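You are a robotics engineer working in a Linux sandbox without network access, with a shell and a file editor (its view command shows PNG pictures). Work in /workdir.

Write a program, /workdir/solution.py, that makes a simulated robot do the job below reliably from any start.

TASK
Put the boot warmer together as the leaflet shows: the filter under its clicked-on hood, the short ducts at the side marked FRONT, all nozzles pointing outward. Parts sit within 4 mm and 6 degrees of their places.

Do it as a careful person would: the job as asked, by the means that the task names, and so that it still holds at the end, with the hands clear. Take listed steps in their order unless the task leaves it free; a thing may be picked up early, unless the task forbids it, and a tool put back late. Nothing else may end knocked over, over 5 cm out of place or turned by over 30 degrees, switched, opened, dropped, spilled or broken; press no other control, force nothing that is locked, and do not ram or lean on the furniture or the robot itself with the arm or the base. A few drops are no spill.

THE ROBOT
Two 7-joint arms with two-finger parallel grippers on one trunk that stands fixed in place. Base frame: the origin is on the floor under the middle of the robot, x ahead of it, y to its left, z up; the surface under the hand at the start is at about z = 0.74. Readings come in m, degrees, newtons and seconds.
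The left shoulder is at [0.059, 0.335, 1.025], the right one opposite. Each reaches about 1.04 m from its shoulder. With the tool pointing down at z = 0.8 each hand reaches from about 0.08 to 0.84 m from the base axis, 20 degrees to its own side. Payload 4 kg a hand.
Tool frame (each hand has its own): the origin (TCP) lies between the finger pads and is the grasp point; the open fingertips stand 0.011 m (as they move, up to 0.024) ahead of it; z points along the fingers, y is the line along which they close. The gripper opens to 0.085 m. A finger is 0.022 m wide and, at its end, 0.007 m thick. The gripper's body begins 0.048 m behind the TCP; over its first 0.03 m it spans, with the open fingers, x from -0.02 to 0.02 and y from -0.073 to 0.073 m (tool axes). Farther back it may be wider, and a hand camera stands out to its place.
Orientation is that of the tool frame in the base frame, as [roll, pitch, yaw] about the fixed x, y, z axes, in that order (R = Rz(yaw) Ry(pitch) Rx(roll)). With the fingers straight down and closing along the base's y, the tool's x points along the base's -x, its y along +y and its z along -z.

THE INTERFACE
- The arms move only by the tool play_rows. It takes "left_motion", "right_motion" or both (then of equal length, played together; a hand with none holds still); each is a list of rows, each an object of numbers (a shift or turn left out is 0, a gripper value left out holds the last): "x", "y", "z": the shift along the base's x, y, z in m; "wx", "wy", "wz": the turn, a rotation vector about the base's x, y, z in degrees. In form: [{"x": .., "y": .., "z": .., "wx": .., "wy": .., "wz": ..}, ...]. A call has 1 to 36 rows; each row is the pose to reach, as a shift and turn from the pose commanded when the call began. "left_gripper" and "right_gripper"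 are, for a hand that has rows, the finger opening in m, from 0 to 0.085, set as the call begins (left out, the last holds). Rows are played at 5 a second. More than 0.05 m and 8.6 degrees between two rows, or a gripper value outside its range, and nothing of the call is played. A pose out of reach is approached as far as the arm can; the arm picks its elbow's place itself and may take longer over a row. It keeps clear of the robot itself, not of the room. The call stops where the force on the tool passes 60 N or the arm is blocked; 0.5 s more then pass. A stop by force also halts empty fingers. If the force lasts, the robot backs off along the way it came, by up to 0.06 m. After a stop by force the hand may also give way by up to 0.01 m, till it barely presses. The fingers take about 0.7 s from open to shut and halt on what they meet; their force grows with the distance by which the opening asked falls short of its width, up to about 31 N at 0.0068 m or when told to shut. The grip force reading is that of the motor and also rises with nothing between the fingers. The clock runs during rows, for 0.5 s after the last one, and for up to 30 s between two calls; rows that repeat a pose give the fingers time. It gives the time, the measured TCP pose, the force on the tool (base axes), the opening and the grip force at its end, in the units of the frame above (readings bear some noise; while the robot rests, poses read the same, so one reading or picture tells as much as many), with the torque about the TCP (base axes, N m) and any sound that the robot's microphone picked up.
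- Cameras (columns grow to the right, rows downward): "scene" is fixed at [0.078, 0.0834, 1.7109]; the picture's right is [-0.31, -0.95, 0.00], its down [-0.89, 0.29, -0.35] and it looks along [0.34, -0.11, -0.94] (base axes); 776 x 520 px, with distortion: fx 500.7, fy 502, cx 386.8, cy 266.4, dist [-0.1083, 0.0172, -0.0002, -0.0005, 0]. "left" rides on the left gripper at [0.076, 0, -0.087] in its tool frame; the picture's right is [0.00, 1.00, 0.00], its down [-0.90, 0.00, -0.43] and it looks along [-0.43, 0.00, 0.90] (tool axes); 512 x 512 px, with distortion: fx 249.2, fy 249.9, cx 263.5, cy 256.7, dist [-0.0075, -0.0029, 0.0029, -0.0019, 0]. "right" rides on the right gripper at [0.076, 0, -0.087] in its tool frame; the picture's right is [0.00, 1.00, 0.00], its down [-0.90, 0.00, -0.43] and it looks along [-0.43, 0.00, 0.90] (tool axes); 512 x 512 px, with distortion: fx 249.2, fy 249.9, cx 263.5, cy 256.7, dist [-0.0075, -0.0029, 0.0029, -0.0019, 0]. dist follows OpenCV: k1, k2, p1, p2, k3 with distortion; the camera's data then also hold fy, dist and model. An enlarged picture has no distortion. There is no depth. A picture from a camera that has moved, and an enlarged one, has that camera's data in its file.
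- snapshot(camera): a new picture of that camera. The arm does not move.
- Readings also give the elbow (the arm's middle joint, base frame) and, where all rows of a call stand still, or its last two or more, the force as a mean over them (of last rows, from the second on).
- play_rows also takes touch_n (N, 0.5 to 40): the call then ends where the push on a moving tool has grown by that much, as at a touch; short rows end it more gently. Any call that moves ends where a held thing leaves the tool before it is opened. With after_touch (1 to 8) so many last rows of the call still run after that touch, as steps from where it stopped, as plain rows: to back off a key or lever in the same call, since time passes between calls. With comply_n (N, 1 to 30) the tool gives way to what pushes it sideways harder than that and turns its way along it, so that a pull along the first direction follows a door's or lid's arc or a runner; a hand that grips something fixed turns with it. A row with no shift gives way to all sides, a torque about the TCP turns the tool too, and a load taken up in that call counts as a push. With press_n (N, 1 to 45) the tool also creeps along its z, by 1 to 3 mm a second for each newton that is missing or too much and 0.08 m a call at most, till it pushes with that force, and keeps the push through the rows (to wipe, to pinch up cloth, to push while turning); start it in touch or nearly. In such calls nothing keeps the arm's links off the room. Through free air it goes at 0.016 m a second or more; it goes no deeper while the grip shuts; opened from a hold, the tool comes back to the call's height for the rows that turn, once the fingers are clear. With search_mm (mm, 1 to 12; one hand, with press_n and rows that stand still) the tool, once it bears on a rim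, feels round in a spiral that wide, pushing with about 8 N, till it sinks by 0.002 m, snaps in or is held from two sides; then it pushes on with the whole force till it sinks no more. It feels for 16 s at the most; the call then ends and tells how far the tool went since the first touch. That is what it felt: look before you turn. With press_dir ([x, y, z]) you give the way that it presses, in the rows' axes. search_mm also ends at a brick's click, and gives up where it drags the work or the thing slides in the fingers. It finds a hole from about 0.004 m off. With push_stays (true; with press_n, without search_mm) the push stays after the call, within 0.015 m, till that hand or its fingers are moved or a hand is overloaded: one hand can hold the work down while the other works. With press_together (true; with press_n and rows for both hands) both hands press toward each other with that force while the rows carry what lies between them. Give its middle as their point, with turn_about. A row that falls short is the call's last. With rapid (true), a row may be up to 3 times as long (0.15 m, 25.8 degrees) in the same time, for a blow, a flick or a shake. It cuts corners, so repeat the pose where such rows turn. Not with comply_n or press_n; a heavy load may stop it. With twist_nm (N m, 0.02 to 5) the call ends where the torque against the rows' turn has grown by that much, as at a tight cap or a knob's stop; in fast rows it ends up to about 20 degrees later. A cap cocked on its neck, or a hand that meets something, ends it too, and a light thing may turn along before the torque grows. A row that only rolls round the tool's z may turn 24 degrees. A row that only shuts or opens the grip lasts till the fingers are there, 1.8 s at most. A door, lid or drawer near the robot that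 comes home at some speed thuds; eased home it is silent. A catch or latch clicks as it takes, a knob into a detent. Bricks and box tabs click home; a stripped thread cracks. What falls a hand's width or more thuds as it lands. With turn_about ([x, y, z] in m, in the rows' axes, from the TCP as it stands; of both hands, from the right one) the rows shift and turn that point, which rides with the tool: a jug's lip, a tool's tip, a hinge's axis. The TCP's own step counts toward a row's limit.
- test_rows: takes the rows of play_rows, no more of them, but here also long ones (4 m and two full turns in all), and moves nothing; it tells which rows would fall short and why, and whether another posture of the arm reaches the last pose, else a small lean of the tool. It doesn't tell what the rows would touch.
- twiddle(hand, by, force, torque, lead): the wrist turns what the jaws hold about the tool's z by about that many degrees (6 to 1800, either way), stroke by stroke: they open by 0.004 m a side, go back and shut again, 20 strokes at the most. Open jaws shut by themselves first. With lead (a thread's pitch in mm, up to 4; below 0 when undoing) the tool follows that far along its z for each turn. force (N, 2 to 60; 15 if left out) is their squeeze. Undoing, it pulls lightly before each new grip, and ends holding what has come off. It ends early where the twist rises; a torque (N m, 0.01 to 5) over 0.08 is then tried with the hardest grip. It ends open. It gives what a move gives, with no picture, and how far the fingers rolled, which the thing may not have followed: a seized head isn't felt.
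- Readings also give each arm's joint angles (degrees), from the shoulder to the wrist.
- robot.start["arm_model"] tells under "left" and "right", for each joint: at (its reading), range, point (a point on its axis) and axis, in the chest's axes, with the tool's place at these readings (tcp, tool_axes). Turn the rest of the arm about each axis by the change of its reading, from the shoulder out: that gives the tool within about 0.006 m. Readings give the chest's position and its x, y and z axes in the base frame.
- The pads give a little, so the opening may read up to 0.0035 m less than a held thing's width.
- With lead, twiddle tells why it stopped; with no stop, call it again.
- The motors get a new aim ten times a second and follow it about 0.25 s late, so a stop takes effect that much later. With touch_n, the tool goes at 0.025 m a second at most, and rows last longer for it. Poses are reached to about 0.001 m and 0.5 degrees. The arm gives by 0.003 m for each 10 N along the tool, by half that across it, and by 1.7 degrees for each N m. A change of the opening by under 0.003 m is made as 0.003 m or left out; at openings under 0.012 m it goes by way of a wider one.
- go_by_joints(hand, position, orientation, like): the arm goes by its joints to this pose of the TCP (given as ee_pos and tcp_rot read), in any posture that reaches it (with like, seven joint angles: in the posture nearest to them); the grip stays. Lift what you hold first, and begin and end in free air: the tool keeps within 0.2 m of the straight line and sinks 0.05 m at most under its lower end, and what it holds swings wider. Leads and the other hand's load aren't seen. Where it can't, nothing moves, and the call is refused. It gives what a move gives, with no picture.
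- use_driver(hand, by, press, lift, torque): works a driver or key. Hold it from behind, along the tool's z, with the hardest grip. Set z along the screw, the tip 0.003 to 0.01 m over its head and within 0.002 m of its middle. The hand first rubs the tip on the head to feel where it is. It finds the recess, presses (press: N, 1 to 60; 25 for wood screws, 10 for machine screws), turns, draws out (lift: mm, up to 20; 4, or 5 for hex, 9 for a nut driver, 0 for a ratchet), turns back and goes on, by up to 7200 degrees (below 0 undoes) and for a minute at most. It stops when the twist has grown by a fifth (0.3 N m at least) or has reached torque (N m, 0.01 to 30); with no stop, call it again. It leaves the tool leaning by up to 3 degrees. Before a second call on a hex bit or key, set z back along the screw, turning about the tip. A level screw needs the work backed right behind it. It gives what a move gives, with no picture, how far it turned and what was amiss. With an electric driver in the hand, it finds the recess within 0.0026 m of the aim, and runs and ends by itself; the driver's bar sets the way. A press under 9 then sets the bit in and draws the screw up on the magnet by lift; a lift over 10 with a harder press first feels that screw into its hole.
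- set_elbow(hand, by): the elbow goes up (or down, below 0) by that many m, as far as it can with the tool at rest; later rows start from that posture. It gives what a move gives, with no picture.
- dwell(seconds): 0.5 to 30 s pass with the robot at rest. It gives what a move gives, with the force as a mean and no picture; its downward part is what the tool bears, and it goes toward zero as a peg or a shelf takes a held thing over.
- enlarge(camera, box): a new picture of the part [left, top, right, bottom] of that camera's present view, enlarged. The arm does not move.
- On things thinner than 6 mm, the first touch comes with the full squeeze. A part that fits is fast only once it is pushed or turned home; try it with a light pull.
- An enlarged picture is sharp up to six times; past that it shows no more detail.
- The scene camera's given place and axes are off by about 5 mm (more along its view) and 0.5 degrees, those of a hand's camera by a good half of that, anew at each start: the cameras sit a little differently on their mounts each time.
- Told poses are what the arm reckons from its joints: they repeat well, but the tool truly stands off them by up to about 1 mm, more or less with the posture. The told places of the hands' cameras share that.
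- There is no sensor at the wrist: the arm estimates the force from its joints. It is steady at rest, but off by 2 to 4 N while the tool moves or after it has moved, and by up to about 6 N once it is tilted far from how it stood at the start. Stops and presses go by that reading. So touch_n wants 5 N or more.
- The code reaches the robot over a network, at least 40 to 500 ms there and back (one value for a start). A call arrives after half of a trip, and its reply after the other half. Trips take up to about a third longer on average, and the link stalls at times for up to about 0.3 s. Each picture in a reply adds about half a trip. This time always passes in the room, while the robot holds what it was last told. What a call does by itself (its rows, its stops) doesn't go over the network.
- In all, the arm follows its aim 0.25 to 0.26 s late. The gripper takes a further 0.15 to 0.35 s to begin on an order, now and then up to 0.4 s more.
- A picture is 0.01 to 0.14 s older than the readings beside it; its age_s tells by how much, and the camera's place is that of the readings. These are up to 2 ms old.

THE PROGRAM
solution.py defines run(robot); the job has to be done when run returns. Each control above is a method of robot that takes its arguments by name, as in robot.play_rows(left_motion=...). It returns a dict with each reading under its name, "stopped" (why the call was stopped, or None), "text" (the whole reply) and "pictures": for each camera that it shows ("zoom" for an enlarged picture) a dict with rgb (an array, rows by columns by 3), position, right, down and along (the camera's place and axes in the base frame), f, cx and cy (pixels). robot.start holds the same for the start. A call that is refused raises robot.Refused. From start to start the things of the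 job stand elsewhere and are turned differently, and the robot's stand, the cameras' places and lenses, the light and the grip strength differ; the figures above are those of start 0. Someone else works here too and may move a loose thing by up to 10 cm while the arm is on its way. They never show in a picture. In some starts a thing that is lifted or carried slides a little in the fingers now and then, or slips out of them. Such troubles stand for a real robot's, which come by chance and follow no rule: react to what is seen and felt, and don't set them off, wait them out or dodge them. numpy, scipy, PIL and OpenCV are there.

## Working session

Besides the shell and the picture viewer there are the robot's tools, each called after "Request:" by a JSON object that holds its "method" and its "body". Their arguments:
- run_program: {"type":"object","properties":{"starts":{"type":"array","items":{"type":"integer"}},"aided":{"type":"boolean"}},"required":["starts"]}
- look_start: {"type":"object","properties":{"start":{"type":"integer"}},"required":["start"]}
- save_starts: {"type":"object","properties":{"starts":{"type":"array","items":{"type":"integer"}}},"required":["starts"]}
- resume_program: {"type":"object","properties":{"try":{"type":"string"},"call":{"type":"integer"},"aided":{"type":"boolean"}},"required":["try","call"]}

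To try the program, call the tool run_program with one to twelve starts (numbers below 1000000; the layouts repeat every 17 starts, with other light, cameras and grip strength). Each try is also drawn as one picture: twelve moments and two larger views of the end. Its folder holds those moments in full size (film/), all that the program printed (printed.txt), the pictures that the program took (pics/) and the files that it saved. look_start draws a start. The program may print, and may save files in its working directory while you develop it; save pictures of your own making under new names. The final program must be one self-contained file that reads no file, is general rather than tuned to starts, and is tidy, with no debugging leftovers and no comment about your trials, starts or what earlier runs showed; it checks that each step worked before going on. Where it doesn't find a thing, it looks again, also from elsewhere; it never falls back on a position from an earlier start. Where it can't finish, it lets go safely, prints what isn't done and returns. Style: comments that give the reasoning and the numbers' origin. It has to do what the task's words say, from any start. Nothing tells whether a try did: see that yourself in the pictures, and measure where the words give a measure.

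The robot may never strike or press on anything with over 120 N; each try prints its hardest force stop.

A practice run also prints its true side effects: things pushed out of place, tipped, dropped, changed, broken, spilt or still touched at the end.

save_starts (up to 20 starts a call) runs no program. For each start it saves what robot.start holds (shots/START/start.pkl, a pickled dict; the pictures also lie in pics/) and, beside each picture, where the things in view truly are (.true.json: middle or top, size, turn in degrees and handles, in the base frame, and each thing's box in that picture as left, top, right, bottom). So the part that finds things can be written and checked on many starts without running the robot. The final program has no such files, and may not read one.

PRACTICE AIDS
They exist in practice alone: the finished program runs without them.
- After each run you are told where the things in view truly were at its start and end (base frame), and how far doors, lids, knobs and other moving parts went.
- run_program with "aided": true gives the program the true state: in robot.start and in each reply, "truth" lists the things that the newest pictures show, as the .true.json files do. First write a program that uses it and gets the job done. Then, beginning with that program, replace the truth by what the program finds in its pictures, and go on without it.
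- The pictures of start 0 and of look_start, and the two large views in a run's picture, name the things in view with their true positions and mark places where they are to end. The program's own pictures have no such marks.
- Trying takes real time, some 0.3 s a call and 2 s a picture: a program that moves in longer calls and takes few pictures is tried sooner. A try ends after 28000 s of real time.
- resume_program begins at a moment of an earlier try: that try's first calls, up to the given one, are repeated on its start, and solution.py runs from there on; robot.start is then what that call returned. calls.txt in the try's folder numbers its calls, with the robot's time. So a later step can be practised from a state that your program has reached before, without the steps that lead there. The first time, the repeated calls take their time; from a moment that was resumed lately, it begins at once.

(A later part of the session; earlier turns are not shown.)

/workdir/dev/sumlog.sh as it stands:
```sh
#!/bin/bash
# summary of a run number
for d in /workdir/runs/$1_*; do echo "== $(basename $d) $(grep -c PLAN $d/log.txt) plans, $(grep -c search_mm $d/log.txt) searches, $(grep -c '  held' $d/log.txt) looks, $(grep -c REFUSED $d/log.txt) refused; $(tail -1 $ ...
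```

Request:
{"method": "run_program", "body": {"starts": [314159,3429], "aided": true}}

```text
start 314159: the program ran to its end; ended at 950 s after 448 calls; force stops 0; side effects: none; picture: runs/038_start314159/film.png
truly, at the start (base frame, m): boot warmer base middle [0.557, 0.122, 0.768], turned -85.0 degrees; long air duct middle [0.59, 0.277, 0.8], turned 164.0 degrees; orange nozzle middle [0.378, 0.263, 0.784], turned -64.0 degrees; long air duct middle [0.527, -0.049, 0.8], turned -69.0 degrees; orange nozzle middle [0.435, -0.072, 0.784], turned -93.0 degrees; short air duct middle [0.526, 0.354, 0.773], turned -81.0 degrees; orange nozzle middle [0.372, 0.342, 0.784], turned -67.0 degrees; short air duct middle [0.617, -0.025, 0.773], turned -110.0 degrees; orange nozzle middle [0.339, -0.084, 0.784], turned -118.0 degrees; charcoal filter middle [0.398, 0.189, 0.765], turned -90.0 degrees; filter hood middle [0.315, 0.113, 0.75], turned 13.0 degrees; silver stud middle [0.359, -0.285, 0.762], turned -90.0 degrees
truly, at the end (base frame, m): boot warmer base middle [0.557, 0.122, 0.768], turned -85.0 degrees; long air duct middle [0.605, 0.061, 0.84], turned 95.0 degrees; orange nozzle middle [0.509, 0.053, 0.874], turned -84.0 degrees; long air duct middle [0.594, 0.189, 0.84], turned 95.0 degrees; orange nozzle middle [0.617, 0.062, 0.929], turned 95.0 degrees; short air duct middle [0.521, 0.054, 0.813], turned -85.0 degrees; orange nozzle middle [0.499, 0.181, 0.874], turned -85.0 degrees; short air duct middle [0.51, 0.182, 0.813], turned 95.0 degrees; orange nozzle middle [0.606, 0.19, 0.929], turned 95.0 degrees; charcoal filter middle [0.558, 0.122, 0.787], turned -85.0 degrees; filter hood middle [0.557, 0.122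, 0.807], turned 95.0 degrees; silver stud middle [0.359, -0.492, 0.762], turned -90.0 degrees; long stud block middle [0.359, -0.56, 0.749], turned -90.0 degrees; black riser middle [0.429, -0.77, 0.761], turned -86.0 degrees; yellow toe cleat middle [0.359, -0.375, 0.762], turned -90.0 degrees; dark side brush middle [0.549, -0.805, 0.756], turned -90.0 degrees
72 Looking again: the views of the base do not agree.
949 The boot warmer is put together.

start 3429: the program ran to its end; ended at 878 s after 407 calls; force stops 0; side effects: none; picture: runs/038_start3429/film.png
truly, at the start (base frame, m): boot warmer base middle [0.534, 0.125, 0.768], turned -10.0 degrees; long air duct middle [0.552, 0.257, 0.8], turned -78.0 degrees; orange nozzle middle [0.381, 0.271, 0.784], turned -53.0 degrees; long air duct middle [0.62, -0.035, 0.8], turned -117.0 degrees; orange nozzle middle [0.48, -0.072, 0.784], turned -77.0 degrees; short air duct middle [0.449, 0.35, 0.773], turned -128.0 degrees; orange nozzle middle [0.343, 0.361, 0.784], turned -105.0 degrees; short air duct middle [0.587, -0.099, 0.773], turned -111.0 degrees; orange nozzle middle [0.318, -0.101, 0.784], turned 34.0 degrees; charcoal filter middle [0.326, 0.166, 0.765], turned 41.0 degrees; filter hood middle [0.349, 0.092, 0.75], turned -110.0 degrees; boot warmer leaflet middle [0.779, 0.014, 0.873], turned -93.0 degrees; silver stud middle [0.359, -0.285, 0.762], turned -90.0 degrees; red heel stud middle [0.359, -0.33, 0.765], turned -90.0 degrees; short stud block middle [0.359, -0.33, 0.749], turned -90.0 degrees; yellow toe cleat middle [0.359, -0.375, 0.762], turned -90.0 degrees
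truly, at the end (base frame, m): boot warmer base middle [0.534, 0.125, 0.768], turned -10.0 degrees; long air duct middle [0.604, 0.155, 0.84], turned -10.0 degrees; orange nozzle middle [0.607, 0.167, 0.929], turned 170.0 degrees; long air duct middle [0.479, 0.178, 0.84], turned -10.0 degrees; orange nozzle middle [0.481, 0.189, 0.929], turned 170.0 degrees; short air duct middle [0.59, 0.072, 0.813], turned 170.0 degrees; orange nozzle middle [0.587, 0.061, 0.874], turned -10.0 degrees; short air duct middle [0.463, 0.095, 0.813], turned -10.0 degrees; orange nozzle middle [0.461, 0.084, 0.874], turned -10.0 degrees; charcoal filter middle [0.534, 0.125, 0.787], turned 170.0 degrees; filter hood middle [0.534, 0.125, 0.807], turned -10.0 degrees; silver stud middle [0.359, -0.493, 0.762], turned -90.0 degrees; long stud block middle [0.359, -0.56, 0.749], turned -90.0 degrees; black riser middle [0.429, -0.77, 0.761], turned -86.0 degrees; yellow toe cleat middle [0.359, -0.375, 0.762], turned -90.0 degrees; dark side brush middle [0.549, -0.805, 0.756], turned -90.0 degrees
877 The boot warmer is put together.
```

```bash
cd /workdir/dev && bash sumlog.sh 038; PYTHONPATH=.:$PYTHONPATH python3 endcheck.py 038; grep -h "CAL\|SCENE" ../runs/038_*/log.txt | cut -c1-420
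```

```text
== 038_start314159 10 plans, 0 searches, 12 looks, 0 refused; [ 949.2 c448 p131] END real 800
[  72.5 c38 p18] PRINT Looking again: the views of the base do not agree.
== 038_start3429 10 plans, 0 searches, 10 looks, 0 refused; [ 876.6 c407 p109] END real 767
38_start314159 worst mm/yaw/tilt [1.7 1.  0. ] base moved 0.0 0.0
/038_start3429 worst mm/yaw/tilt [1.1 0.  0. ] base moved 0.0 0.0
[ 145.2 c72 p34] CAL [[-0.01, 4.24, -0.57, 0.15, 0.57, -0.31], [4.09, 4.14, 2.95, 0.02, 0.31, -0.24]] [0.75, 0.77]
[ 157.9 c76 p36] SCENE 6 views; base [557.7, 121.8, 769.9] -84.8 seated [] [-0.13, -0.1, -0.12, -0.13, -0.09, -0.14, -0.05, -0.05, -0.09, -0.05] loose no[437,-72,784]0/0.77 no[340,-85,784]0/0.77 no[379,263,784]0/0.83 no[372,341,784]0/0.79 fi[398,188,765]0/0.77 sh[618,-25,773]0/0.70 sh[525,354,773]0/0.71 lo[528,-49,800]0/0.73 lo[590,277,800]0/0.73 ho[315,112,751]0/0.75
[ 949.2 c448 p131] SCENE 6 views; base [558.0, 121.7, 770.0] -84.7 seated [0, 1, 2, 3, 4, 5, 6, 7, 8, 9] [-0.0, 0.76, 0.67, 0.69, 0.64, 0.7, 0.71, 0.78, 0.8, 0.84] loose 
[  88.3 c42 p18] CAL [[0.21, 5.2, -2.84, -0.04, 0.04, 0.19], [1.04, 1.74, 7.92, -0.12, 0.26, -0.18]] [0.77, 0.75]
[ 100.8 c46 p20] SCENE 6 views; base [533.2, 125.0, 769.9] -10.1 seated [] [-0.2, -0.11, -0.09, -0.08, -0.12, -0.16, -0.06, -0.03, -0.05, -0.06] loose no[480,-71,784]0/0.83 no[381,271,784]0/0.85 no[317,-100,784]0/0.81 no[343,360,784]0/0.82 fi[325,166,765]0/0.81 lo[551,257,800]0/0.76 sh[587,-100,773]0/0.73 lo[619,-35,800]0/0.74 ho[349,92,750]0/0.79 sh[448,350,773]0/0.67
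[ 876.6 c407 p109] SCENE 6 views; base [533.3, 125.2, 770.0] -9.8 seated [0, 1, 2, 3, 4, 5, 6, 7, 8, 9] [-0.0, 0.75, 0.76, 0.74, 0.66, 0.68, 0.85, 0.86, 0.84, 0.88] loose 
```

```bash
cd /workdir/dev && ls && diff -r src_v10 src | head -250
```

```text
base0.py
build.py
cal2_left.npy
cal2_right.npy
calls.py
collect.py
colstat.py
devutil.py
ed.py
endcheck.py
final_17of17.py
fitbase.py
geo.py
layouts.py
looks.pkl
looks.py
lvq.py
lvq2.py
mklooks.py
mkscenes.py
mont.py
rect.py
scenes.pkl
showsurvey.py
src
src_v1
src_v10
src_v2
src_v3
src_v4
src_v5
src_v6
src_v7
src_v8
src_v9
sumlog.sh
t1.py
t10.py
t11.py
t12.py
t13.py
t14.py
t15.py
t16.py
t17.py
t18.py
t19.py
t2.py
t20.py
t21.py
t22.py
t23.py
t24.py
t25.py
t26.py
t27.py
t28.py
t29.py
t3.py
t30.py
t31.py
t32.py
t33.py
t34.py
t35.py
t36.py
t37.py
t38.py
t39.py
t4.py
t40.py
t41.py
t42.py
t43.py
t44.py
t45.py
t46.py
t47.py
t48.py
t49.py
t5.py
t50.py
t51.py
t52.py
t53.py
t54.py
t55.py
t56.py
t57.py
t58.py
t6.py
t60.py
t61.py
t62.py
t63.py
t64.py
t65.py
t66.py
t67.py
t68.py
t7.py
t8.py
t9.py
wrap.py
diff -r src_v10/b_vision.py src/b_vision.py
201,202c201,202
< def fit(body, views, others, slack, rounds=ROUGH + FINE, axes=np.eye(3), cameras=(), fixed=()):
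<     """Move the body till its edges lie on those in the views; the cameras given are corrected with it.
---
> def fit(body, views, others, slack, rounds=ROUGH + FINE, axes=np.eye(3), camera=None, fixed=()):
>     """The body, moved till its edges lie on those in the views; their camera, if given, is corrected with it.
204,205c204
<     fixed are pairs of a view and a body of known pose, already lined up with it, that bear on the cameras alone.
<     Returns the moved body and the median distance (mm) from its edges to those found.
---
>     fixed are pairs of a view and a body of known pose, already lined up with it, that bear on the camera alone.
207,209c206,209
<     spread = np.concatenate([slack * IN_SI] + [MOUNT_SLACK * IN_SI] * len(cameras))
<     state = np.concatenate([np.zeros(6)] + [camera.error for camera in cameras])
<     start, centre, residue = body.pose, body.centre, np.inf
---
>     spread, state = slack * IN_SI, np.zeros(6)
>     if camera:
>         spread, state = np.r_[spread, MOUNT_SLACK * IN_SI], np.r_[state, camera.error]
>     start, centre = body.pose, body.centre
217,220c217,219
<             if view.camera in cameras:
<                 first, eye = 6 + 6 * cameras.index(view.camera), view.pose
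<                 row[:, first:first + 6] = -np.c_[response @ eye[:3, :3],
<                                                  np.cross(points - eye[:3, 3], response) @ eye[:3, :3]]
---
>             if camera:
>                 eye = view.pose
>                 row[:, 6:] = -np.c_[response @ eye[:3, :3], np.cross(points - eye[:3, 3], response) @ eye[:3, :3]]
225c224
<             return body, np.inf
---
>             break
233c232
<         state, residue = state + change, np.median(abs(left) / scales)
---
>         state = state + change
236,238c235,237
<         for camera, error in zip(cameras, state[6:].reshape(-1, 6)):
<             camera.error = error
<     return body, residue
---
>         if camera:
>             camera.error = state[6:]
>     return body
254a254,264
> 
> 
> def correct_mount(close_up, pads, views, base):
>     """Find a camera's error from a close-up of its pads and its views of the base; returns whether they all agree."""
>     camera, rounds = close_up.camera, [(7, False), (4, False), (2, False)] + FINE
>     base = fit(base, views, [], STANDING, rounds, camera=camera)
>     # From that far, a camera's shift and its tilt look alike; the pads, close by, tell them apart.
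>     line_up_camera(close_up, pads)
>     base = fit(base, views, [], STANDING, rounds, camera=camera, fixed=[(close_up, pads)])
>     # A view then has 0.6 and more of the base's edges in place, but under 0.4 if the base was moved in between.
>     return all(edges_in_place(fit(base, [view], [], STANDING, FINE), [view], []) > 0.45 for view in views)
diff -r src_v10/c_scene.py src/c_scene.py
101c101,110
<                [(8, False), (5, False), (3, False), (2, False)])[0]
---
>                [(8, False), (5, False), (3, False), (2, False)])
> 
> 
> def reconcile(views, base):
>     """Move each arm's views so that they agree on the base's place; the two arms' errors can differ by 4 mm."""
>     for camera in {view.camera for view in views}:
>         own = [view for view in views if view.camera is camera]
>         seen = fit(base, own, [], STANDING, [(4, False), (2.5, False)] + FINE)
>         for view in own:
>             view.told = base.pose @ inverse(seen.pose) @ view.told
197c206
<             body = fit(guess, views, known, FREE if aslant else slack_of(guess), rounds + FINE[:2])[0]
---
>             body = fit(guess, views, known, FREE if aslant else slack_of(guess), rounds + FINE[:2])
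273c282
<     body = fit(goal, views, others, (2, 2, 2, 2, 2, 3), [(3, False)] + FINE)[0]
---
>     body = fit(goal, views, others, (2, 2, 2, 2, 2, 3), [(3, False)] + FINE)
277c286
<         return fit(goal, views, others, (1, 1, 0.05, 0.05, 0.05, 1.5), FINE)[0]
---
>         return fit(goal, views, others, (1, 1, 0.05, 0.05, 0.05, 1.5), FINE)
286c295
<     fits = [fit(body, views, others, slack_of(body), rounds + FINE)[0]
---
>     fits = [fit(body, views, others, slack_of(body), rounds + FINE)
300c309
<                    [(2.5, False)] + FINE)[0]
---
>                    [(2.5, False)] + FINE)
318c327
<                        (1.5, 1.5, 3, 1, 1 + abs(tip) / 4, 1), [(3, False)] + FINE, axes)[0]
---
>                        (1.5, 1.5, 3, 1, 1 + abs(tip) / 4, 1), [(3, False)] + FINE, axes)
326c335
<                 body = fit(guess, [own], others, slack, [(3.5, False)] * bool(tip) + [(2.5, False)] + FINE, axes)[0]
---
>                 body = fit(guess, [own], others, slack, [(3.5, False)] * bool(tip) + [(2.5, False)] + FINE, axes)
339c348
<     fits = [fit(guess, [view], others, (3, 3, 3, 0.3, 0.3, 0.5), [(3, False)] + FINE)[0] for guess in guesses]
---
>     fits = [fit(guess, [view], others, (3, 3, 3, 0.3, 0.3, 0.5), [(3, False)] + FINE) for guess in guesses]
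353c362
<         ways.append(fit(way, [view], others, slack_of(way), [(3, True), (2.5, False)] + FINE)[0])
---
>         ways.append(fit(way, [view], others, slack_of(way), [(3, True), (2.5, False)] + FINE))
diff -r src_v10/f_job.py src/f_job.py
78,80c78,79
<         cameras = [arm.camera for arm in self.arms.values()]
<         for camera in cameras:
<             camera.error = np.zeros(6)
---
>         for arm in self.arms.values():
>             arm.camera.error = np.zeros(6)
85c84
<         pads = []
---
>         close_ups = []
88,89c87,88
<             body = pads_body(arm.tool, arm.gap)
<             pads.append((View(arm.picture_of(body), arm.camera, []), body))
---
>             pads = pads_body(arm.tool, arm.gap)
>             close_ups.append((View(arm.picture_of(pads), arm.camera, []), pads))
91,100c90,94
<         rounds = [(7, False), (4, False), (2, False)] + FINE
<         base = fit(base, enlarged, [], STANDING, rounds, cameras=cameras)[0]
<         # From that far, a camera's shift and its tilt look alike; the pads, close by, tell them apart.
<         for view, body in pads:
<             line_up_camera(view, body)
<         base = fit(base, enlarged, [], STANDING, rounds, cameras=cameras, fixed=pads)[0]
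<         # The arms' own errors come to 2 mm at this range; a view that is off by more shows that the base was moved.
<         for view in enlarged:
<             alone, residue = fit(base, [view], [], STANDING, rounds)
<             if residue > 0.5 or apart(alone.pose, base.pose)[0] > 3.5 * MM:
---
>         base = find_base(whole) or base
>         for close_up, pads in close_ups:
>             views = [view for view in enlarged if view.camera is close_up.camera]
>             # Views that disagree time after time show the arm's own error, and then have to do.
>             if not correct_mount(close_up, pads, views, base) and not thorough:
114c108,109
<                 base = fit(base, views, [], STANDING, FINE)[0]
---
>                 base = fit(base, views, [], STANDING, FINE)
>                 reconcile(views, base)
205c200
<             scene.seated[under] = fit(seat(scene.base, under), views, others, (1, 1, 0.05, 0.05, 0.05, 1), FINE)[0]
---
>             scene.seated[under] = fit(seat(scene.base, under), views, others, (1, 1, 0.05, 0.05, 0.05, 1), FINE)
```

```bash
cd /workdir/dev && cat t68.py; cat endcheck.py; cat sumlog.sh; cat build.py
```

```text
# replay both calibrations of an unaided try from its pictures
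from devutil import *
import json
S=load(); d='/workdir/runs/'+sys.argv[1]
from sol import *
F=sorted(glob.glob(d+'/pics/*_zoom.png'),key=lambda f:int(os.path.basename(f).split('_')[0]))
def pic(i):
    p=json.load(open(F[i][:-3]+'json')); p['rgb']=cv2.imread(F[i])[...,::-1].copy(); return p
cams=[Camera(pic(0)),Camera(pic(1))]
mount=pose_of([.076,0,-.087],np.column_stack([[0,1,0],[-.9026,0,-.4305],[-.4305,0,.9026]]))
def view(i,c,gap=.085,hands=True):
    p=pic(i); tool=told_pose(p)@inverse(mount); v=View(p,cams[c],[hand_body(tool,gap)] if hands else []); v.tool=tool; return v
np.set_printoptions(suppress=True,precision=2,linewidth=160)
for o,first in ((2,1),(18,0)):
    for c in cams: c.error=np.zeros(6)
    W,E=([view(o+a+2*k,first if k<3 else 1-first) for k in range(6)] for a in (4,5)); b=find_base(W)
    for s in (0,1):
        v=view(o+2+s,s,hands=False); print(correct_mount(v,pads_body(v.tool,.03),[e for e in E if e.camera is v.camera],b),v.camera.error/IN_SI)
    b=fit(find_base(W),W,[],STANDING,FINE); reconcile(W,b); b=face_front(b,W); P=find_parts(W,[b])
    print(b.centre*1e3,len(P),np.array([agreement(p,W,[b]+[q for q in P if q is not p])[0] for p in P]))
"""End state against the leaflet, from the truth in rec.pkl (aided runs)."""
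import sys,glob,pickle,numpy as np
from devutil import *
S=load()
K={'long air duct':'long duct','short air duct':'short duct','orange nozzle':'nozzle','charcoal filter':'filter','filter hood':'hood'}
def check(T):
    b=[t for t in T if t['name']=='boot warmer base'][0]
    base=S.Body('base',S.pose_of([*b['centre'][:2],.74],S.turn(S.Z,b['yaw'])))
    out=[]
    for p in range(10):
        g=S.seat(base,p); c=[t for t in T if K.get(t['name'])==g.kind]
        t=min(c,key=lambda t:np.linalg.norm(np.array(t['centre'])-g.centre))
        per=360 if g.kind=='nozzle' else 180
        out.append((np.linalg.norm(np.array(t['centre'])-g.centre)*1e3,abs((t['yaw']-S.bearing(g.pose[:3,0])+per/2)%per-per/2),t.get('tilt',0)))
    return np.max(out,0).round(1),b
if __name__=='__main__':
  for d in sorted(glob.glob(f'/workdir/runs/{sys.argv[1]}_*')):
    rec=Run(S,d.split('/')[-1]).rec
    TT=[r['truth'] for n,k,r in rec if r and r.get('truth') and n=='play_rows']
    w,b=check(TT[-1]); b0=[t for t in TT[0] if t['name']=='boot warmer base'][0]
    print(d[-14:],'worst mm/yaw/tilt',w,'base moved',round(np.linalg.norm(np.subtract(b['centre'],b0['centre']))*1e3,1),b['yaw']-b0['yaw'])
#!/bin/bash
# summary of a run number
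for d in /workdir/runs/$1_*; do echo "== $(basename $d) $(grep -c PLAN $d/log.txt) plans, $(grep -c search_mm $d/log.txt) searches, $(grep -c '  held' $d/log.txt) looks, $(grep -c REFUSED $d/log.txt) refused; $(tail -1 $d/log.txt)"; grep "PRINT\|Traceback\|Error" $d/log.txt | grep -v "is put together" | cut -c1-150 | head -${2:-8}; done
import sys
from devutil import source
s=source()
if 'final' not in sys.argv: s+=open('/workdir/dev/wrap.py').read()
for a in sys.argv[1:]:
    if a[0]=='{': s=s.replace('_CHAOS=None','_CHAOS='+a)
open('/workdir/solution.py','w').write(s); compile(s,'s','exec'); print(len(s.splitlines()),'lines')
```

```bash
cd /workdir/dev && cat src/f_job.py
```

```text
# ---------------------------------------------------------------- the job

# Survey stations of the left hand, mirrored for the right: (x and y from the base, heading, tilt).
# Their different headings are what tells a camera's own error from the base's place.
STATIONS = [(-0.15, 0.14, 205, 12), (-0.07, 0.03, -10, 0), (0.02, 0.19, 80, 5)]
FURTHER_STATIONS = [(0.12, 0.25, 150, 25), (-0.08, 0.33, 210, 10), (-0.25, 0.25, 100, -5), (-0.2, 0.02, 215, 0)]
# While the base has not been seen, the stations are laid round the middle of what both arms reach.
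MID_REACH = (0.55, 0)
# How far each part has to sink from its first possible touch.
SINKS = {"filter": 34 * MM, "hood": 16 * MM, "long duct": SPIGOT * MM, "short duct": SPIGOT * MM, "nozzle": SPIGOT * MM}
# A held part is measured this far over its first touch, which leaves room for it to have slid down.
HOVER = 28 * MM
# The first, slow part of a lift, after which the hold is checked.
LIFT = 30 * MM
HOOD = 1  # its number among the places


class Job:
    def __init__(self, robot):
        self.link = Link(robot)
        self.arms = {side: Arm(self.link, side) for side in SIDE}
        self.scene = None
        self.calibrated = False
        self.plan = None  # the carry that is under way
        self.refuge = None  # where on the table its part can be put if that fails
        self.alarms = 0  # surveys called for by the surroundings since a part was last seated
        self.hood_tries = 0

    # ---- getting about and looking

    def other(self, arm):
        return next(other for other in self.arms.values() if other is not arm)

    def look(self, arm, *bodies):
        hands = [hand_body(each.tool, each.gap) for each in self.arms.values()]
        return View(arm.picture_of(*bodies), arm.camera, hands)

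    def park(self, arm):
        """Beside the robot, out of the other arm's way."""
        pose = hand_down([0.4, 0.6 * SIDE[arm.side], HIGH], 0)
        if apart(arm.tool, pose)[0] > 10 * MM:
            arm.swing_over(pose)

    def come_to(self, arm, tool, back, gap):
        """Bring the empty hand down, and along its fingers till it is back short of a pose among the things."""
        stand_off, goal = drawn_back(tool, max(back, STAND_OFF)), drawn_back(tool, back)
        arm.swing_over(within_reach(arm.side, at_height(upright(stand_off), HIGH), ELBOW_AHEAD))
        # Anything may have been moved, so the hand goes down among the things only after a look, and by feel.
        arm.travel(stand_off, self.scene.skyline().clip(TABLE_Z + TALLEST))
        self.check_surroundings(arm)
        arm.follow(line_between(arm.tool, stand_off) + line_between(stand_off, goal) + [goal] * 2, gap, touch_n=15)

    def tour(self, middle, stations, base=None):
        """Whole views from the stations round middle and, if the base is given, enlarged ones of it."""
        whole, enlarged = [], []
        for arm in sorted(self.arms.values(), key=lambda arm: abs(arm.tool[1, 3] - middle[1])):
            sign = SIDE[arm.side]
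            self.park(self.other(arm))
            for x, y, heading, tilt in stations:
                # A view from short of the station serves as well.
                with contextlib.suppress(Trouble):
                    arm.swing_over(hand_down([middle[0] + x, middle[1] + sign * y, HIGH], sign * heading, tilt))
                if arm.gap < 0.08:
                    arm.set_gap(0.085)
                whole.append(self.look(arm))
                if base:
                    enlarged.append(self.look(arm, base))
        return whole, enlarged

    def far_views(self):
        """From the parking places: too coarse for the parts, but they show what stands beside them."""
        for arm in self.arms.values():
            self.park(arm)
        return [self.look(arm) for arm in self.arms.values()]

    def calibrate(self, thorough):
        """Correct the cameras' mounts by the base and by their own finger pads; returns the whole views taken."""
        for arm in self.arms.values():
            arm.camera.error = np.zeros(6)
        base = None if thorough else find_base([self.look(arm) for arm in self.arms.values()])
        base = base or find_base(self.tour(MID_REACH, STATIONS + FURTHER_STATIONS)[0])
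        if base is None:
            raise Trouble("the base is not to be seen")
        close_ups = []
        for arm in self.arms.values():
            arm.set_gap(0.03)
            pads = pads_body(arm.tool, arm.gap)
            close_ups.append((View(arm.picture_of(pads), arm.camera, []), pads))
        whole, enlarged = self.tour(base.centre, STATIONS, base)
        base = find_base(whole) or base
        for close_up, pads in close_ups:
            views = [view for view in enlarged if view.camera is close_up.camera]
            # Views that disagree time after time show the arm's own error, and then have to do.
            if not correct_mount(close_up, pads, views, base) and not thorough:
                raise Trouble("the views of the base do not agree")
        self.calibrated = True
        return whole

    def survey(self, thorough):
        """Find everything anew. If a part is missing, look again and from more places."""
        for stations in [STATIONS + FURTHER_STATIONS] if thorough else [STATIONS, STATIONS + FURTHER_STATIONS]:
            if self.calibrated:
                views = self.tour(self.scene.base.centre if self.scene else MID_REACH, stations)[0]
            else:
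                views = self.calibrate(thorough)
            base = find_base(views)
            if base:
                base = fit(base, views, [], STANDING, FINE)
                reconcile(views, base)
                # Once parts stand on the base they shade its label.
                base = turned_like(base, self.scene.base) if self.scene else face_front(base, views)
            if base:
                self.scene = Scene(views, self.far_views(), base, self.scene)
                if len(self.scene.seated) + len(self.scene.loose) == len(PLACES):
                    return
        if not base:
            raise Trouble("the base and its FRONT label are not to be seen")

    def check_surroundings(self, arm):
        """Take a whole view, and make sure that nothing in it has been moved.

        A patch that two fresh surveys have not explained is glare or shade, and does not hold the work up.
        """
        view, load = self.look(arm), arm.load()
        # 600 mm2 is a third of the smallest part's top view.
        if self.alarms < 2 and (self.scene.misses_a_part(view, load) or self.scene.stray_area(view, load) > 600):
            self.alarms += 1
            raise Trouble("something seems to have been moved")
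        return view

    def side_view(self, arm, body):
        """The other hand's view of a body, with the base in the same picture."""
        base = self.scene.base
        return aligned(self.look(self.other(arm), body, base), base, self.scene.bodies(but=base) + [body])

    # ---- picking up

    def pick(self, arm, plan, may_regrip):
        """Take the plan's part; returns False if it is still on the table and calls for a new plan."""
        scene, part, grip = self.scene, plan.part, plan.grip
        others = scene.bodies(but=part)
        # The last look is from 12 mm short of the part, so that little time is left for it to be moved.
        back = finger_reach(grip.width) - carry(inverse(grip.pose), part.shape.corners)[:, 2].min() + 12 * MM
        scene.tried.append(part.pose @ grip.pose)
        self.come_to(arm, part.pose @ grip.pose, back, opened(grip, SPARE_ON))
        view = self.look(arm, part)
        # From so near, a true fit scores 0.75 and more, and a false one up to 0.6.
        part = right_way_up(refit(part, [view], others, needed=0.65), view, others)
        scene.loose[scene.loose.index(plan.part)] = part
        if offset(part, plan.part)[1] > 25:
            return False
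        tool = part.pose @ grip.pose
        arm.settle(drawn_back(tool, back))
        # The force reading wavers as the arm moves, so one early stop is no proof of a touch.
        if arm.feel_to(tool) > 2 * MM and arm.feel_to(tool) > 2 * MM:
            arm.move(drawn_back(tool, back))
            raise Trouble(f"the hand met something on its way to the {part.kind}")
        arm.settle(tool)
        arm.set_gap(0)
        # The pads give, so the opening reads up to 3.5 mm less than the width.
        if not -4 * MM < arm.gap - grip.width < 2 * MM:
            self.release(arm)
            raise Trouble(f"the fingers did not close on the {part.kind}")
        scene.loose.remove(part)
        arm.held = part.at(inverse(grip.pose))
        arm.move(shifted(tool, LIFT * Z), step=10 * MM)
        if may_regrip and stayed_behind(part, LIFT, self.look(arm, part, *arm.load()), others):
            # Carried by its rim it would swing or fall. The grip's place was not at fault, and may be used again.
            arm.feel_to(tool)
            self.release(arm)
            scene.loose.append(part)
            scene.tried.pop()
            return False
        return True

    # ---- putting in place

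    def find_held(self, arm, view):
        known = arm.load()[0]
        body = held_fit(known, arm.tool, view, self.side_view(arm, known), self.scene.bodies())
        if body is None:
            raise Trouble(f"cannot see how the {known.kind} sits in the fingers")
        arm.held = known.at(inverse(arm.tool) @ body.pose)

    def seat_goal(self, place, like):
        """The place's goal as last measured, the same way round as like."""
        goal = seat(self.scene.base, place)
        if goal.kind == "nozzle":
            # A duct has some play in its socket, and the nozzle goes where the duct really is.
            duct = self.scene.seated[GOES_ON[place]]
            goal = goal.at(duct.pose @ inverse(seat(self.scene.base, GOES_ON[place]).pose) @ goal.pose)
        return turned_like(goal, like)

    def measure_seat(self, arm, place, views):
        scene = self.scene
        scene.move_base(refit(scene.base, views, scene.bodies(but=scene.base) + arm.load()))
        if PLACES[place][0] == "nozzle":
            under = GOES_ON[place]
            others = scene.bodies(but=scene.seated[under]) + arm.load()
            scene.seated[under] = fit(seat(scene.base, under), views, others, (1, 1, 0.05, 0.05, 0.05, 1), FINE)

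    def line_up(self, arm, goal, height, place=None):
        """Hold the part at that height over its goal; returns the tool pose that would put it there.

        The arm's error changes with its pose, so part and seat are measured again after any large correction.
        """
        for _ in range(4):
            whole, close = self.check_surroundings(arm), self.look(arm, goal, *arm.load())
            if place is not None:
                self.measure_seat(arm, place, [whole, close])
                goal = self.seat_goal(place, goal)
            self.find_held(arm, close)
            tool = goal.pose @ inverse(arm.held.pose)
            if hand_body(tool, arm.gap).clearance(self.scene.bodies()) < 0.5 * MM:
                raise Trouble(f"the {goal.kind} has slid too far in the fingers")
            distance, angle = apart(arm.tool, shifted(tool, height * Z))
            arm.settle(shifted(tool, height * Z))
            if distance < 20 * MM and angle < 3:
                break
        return tool

    def release(self, arm):
        arm.held = None
        arm.set_gap(min(arm.gap + SPARE_OFF, 0.085))
        arm.move(drawn_back(arm.tool, STAND_OFF), step=15 * MM)

    def insert(self, arm, place, goal):
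        scene, sink = self.scene, SINKS[goal.kind]
        if place == HOOD:
            self.link.clicked = False
        arm.travel(shifted(goal.pose @ inverse(arm.held.pose), (sink + HOVER) * Z), scene.skyline())
        for attempt in range(4):
            tool = self.line_up(arm, goal, sink + HOVER, place)
            # The arm yields, so it has to aim some 6 mm too deep for the seat to be felt.
            high = arm.feel_to(shifted(tool, -6 * MM * Z)) - 6 * MM
            if high > sink - 4 * MM and attempt:
                # Feeling round is for the rim only: on a part that is in, it drags the base along.
                arm.press(10, search_mm=3)
            elif 2.5 * MM < high <= sink - 4 * MM:
                arm.press(12)
            # The part's height in the fingers is known to 3 mm; a part that is this far in drops home by itself.
            # If no seat at all was felt, the base may have been moved away, which a second look will show.
            if arm.tool[2, 3] - tool[2, 3] < 5.5 * MM and (high > -5 * MM or attempt):
                break
            arm.move(at_height(arm.tool, tool[2, 3] + sink + HOVER))
        else:
            raise Trouble(f"the {goal.kind} does not go in")
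        if place == HOOD and not self.link.clicked:
            # Beyond some 30 N the hood slides in the fingers.
            arm.press_till_click((12, 20, 27))
        self.release(arm)
        goal = seat(scene.base, place)
        others = [body for body in scene.bodies() if not (place == HOOD and body.kind == "filter")]
        body = seated_fit(goal, [self.look(arm, goal), self.side_view(arm, goal)], others)
        if body is None:
            raise Trouble(f"the {goal.kind} does not sit in its place")
        scene.seated[place] = body

    def click_hood(self):
        """Push the hood home with the shut fingertips, which can push harder than a grip."""
        scene = self.scene
        top = seat(scene.base, HOOD).corners[:, 2].max()
        others = scene.bodies(but=scene.seated[HOOD])
        tools = [hand_down([*scene.base.centre[:2], top + finger_reach(0)], heading) for heading in range(0, 360, 15)]
        tools = [tool for tool in tools if hand_body(tool, 0).clearance(others) > 4 * MM]
        for side, tool in sorted(itertools.product(SIDE, tools), key=lambda choice: strain(*choice, 10))[:1]:
            arm = self.arms[side]
            self.park(self.other(arm))
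            self.come_to(arm, tool, HOVER, 0)
            arm.settle(shifted(tool, HOVER * Z))
            if arm.feel_to(shifted(tool, -6 * MM * Z)) < 12 * MM:
                arm.press_till_click((20, 32, 45))
            arm.move(drawn_back(tool, STAND_OFF))

    def set_down(self, arm, goal):
        """Stand the held part on the table at goal."""
        arm.travel(shifted(goal.pose @ inverse(arm.held.pose), HOVER * Z), self.scene.skyline())
        tool = self.line_up(arm, goal, HOVER)
        if arm.feel_to(shifted(tool, -6 * MM * Z)) > 10 * MM:
            raise Trouble(f"the {goal.kind} met something over the table")
        self.release(arm)
        self.scene.loose.append(refit(goal, [self.look(arm, goal)], self.scene.bodies()))

    def let_go(self, arm):
        """After trouble: put what the hand holds on table that is seen to be bare, by feel."""
        choices = plans(self.scene, arm.load(), table_goals(self.scene, self.refuge, [-Z]), self.refuge, held=self.plan)
        with contextlib.suppress(Trouble):
            self.park(self.other(arm))
        fine = {TABLE}
        for goal in itertools.chain([self.refuge], (plan.goal for plan in itertools.islice(choices, 0, 30, 5))):
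            with contextlib.suppress(Trouble):
                # What has been moved may be the base with everything on it, so the way leads over that height.
                arm.travel(goal.pose @ inverse(arm.held.pose), self.scene.skyline().clip(0.97))
                labels = self.look(arm).tally(goal, self.scene.bodies() + arm.load()).sum(0)
                if labels[list(fine)].sum() >= 0.85 * labels.sum():
                    arm.move(shifted(goal.pose @ inverse(arm.held.pose), 130 * MM * Z))
                    break
                # If the part's colour shows at a second spot too, it is the part itself that has slid into view.
                fine.add(COLOUR[goal.kind])
            if not arm.held:
                return
        arm.feel_to(shifted(arm.tool, (TABLE_Z - 15 * MM - arm.load()[0].corners[:, 2].min()) * Z))
        self.release(arm)

    # ---- the order of work

    def next_plan(self, place):
        """What to carry next for this place, and whether it goes there or first to the table."""
        scene = self.scene
        goal = seat(scene.base, place)
        parts = [part for part in scene.loose if part.kind == goal.kind]
        if not parts:
            raise Trouble(f"no {goal.kind} is to be seen")
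        in_the_way = [part for part in scene.loose if part.corners[:, 2].min() > TABLE_Z + 15 * MM]
        plan = None if in_the_way else next(plans(scene, parts, [goal], None, SEATING_LEAN), None)
        if plan:
            return plan, True
        for part in itertools.chain(in_the_way, parts, hindrances(scene, parts, goal)):
            if plan := detour(scene, part, goal if part in parts else None):
                return plan, False
        raise Trouble(f"found no way to take hold of a {goal.kind}")

    def fill(self, place):
        for attempt in range(10):
            self.plan, direct = self.next_plan(place)
            self.refuge = self.plan.part if direct else self.plan.goal
            arm = self.arms[self.plan.side]
            self.other(arm).swing_over(watching_pose(self.other(arm), self.scene, self.plan))
            if not self.pick(arm, self.plan, may_regrip=attempt < 4):
                continue
            if direct:
                return self.insert(arm, place, self.plan.goal)
            self.set_down(arm, self.plan.goal)
        raise Trouble(f"the {PLACES[place][0]} could not be brought to its place")

    def secure_hood(self):
        """A hood that doesn't click even under the fingertips sits askew, and is put on anew, twice at most."""
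        while not self.link.clicked and self.hood_tries < 3:
            self.click_hood()
            self.hood_tries += 1
            if not self.link.clicked and self.hood_tries < 3:
                self.scene.loose.append(self.scene.seated.pop(HOOD))
                self.fill(HOOD)

    def empty_hands(self):
        for arm in self.arms.values():
            if arm.held:
                self.let_go(arm)

    def work(self):
        """Survey and fill the places until a survey finds them all filled; returns whether one did."""
        setbacks = 0  # troubles in a row with no part seated in between
        for _ in range(50):
            try:
                self.empty_hands()
                self.survey(thorough=setbacks > 2)
                if len(self.scene.seated) == len(PLACES) and (self.link.clicked or self.hood_tries == 3):
                    return True
                for place in range(len(PLACES)):
                    if place not in self.scene.seated:
                        self.fill(place)
                        self.scene.tried.clear()
                        setbacks = self.alarms = 0
                    if place == HOOD:
                        self.secure_hood()
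            except Trouble as trouble:
                print(f"Looking again: {trouble}.")
                setbacks += 1
                if setbacks == 10:
                    break
        return False

    def assemble(self):
        checked = self.work()
        with contextlib.suppress(Trouble):
            self.empty_hands()
        for arm in self.arms.values():
            with contextlib.suppress(Trouble):
                self.park(arm)
        undone = [PLACES[place][0] for place in range(len(PLACES)) if not self.scene or place not in self.scene.seated]
        undone += ["the hood's click"] * (not self.link.clicked) + ["the last check"] * (not checked)
        print("Not done: " + ", ".join(undone) if undone else "The boot warmer is put together.")


def run(robot):
    Job(robot).assemble()
```

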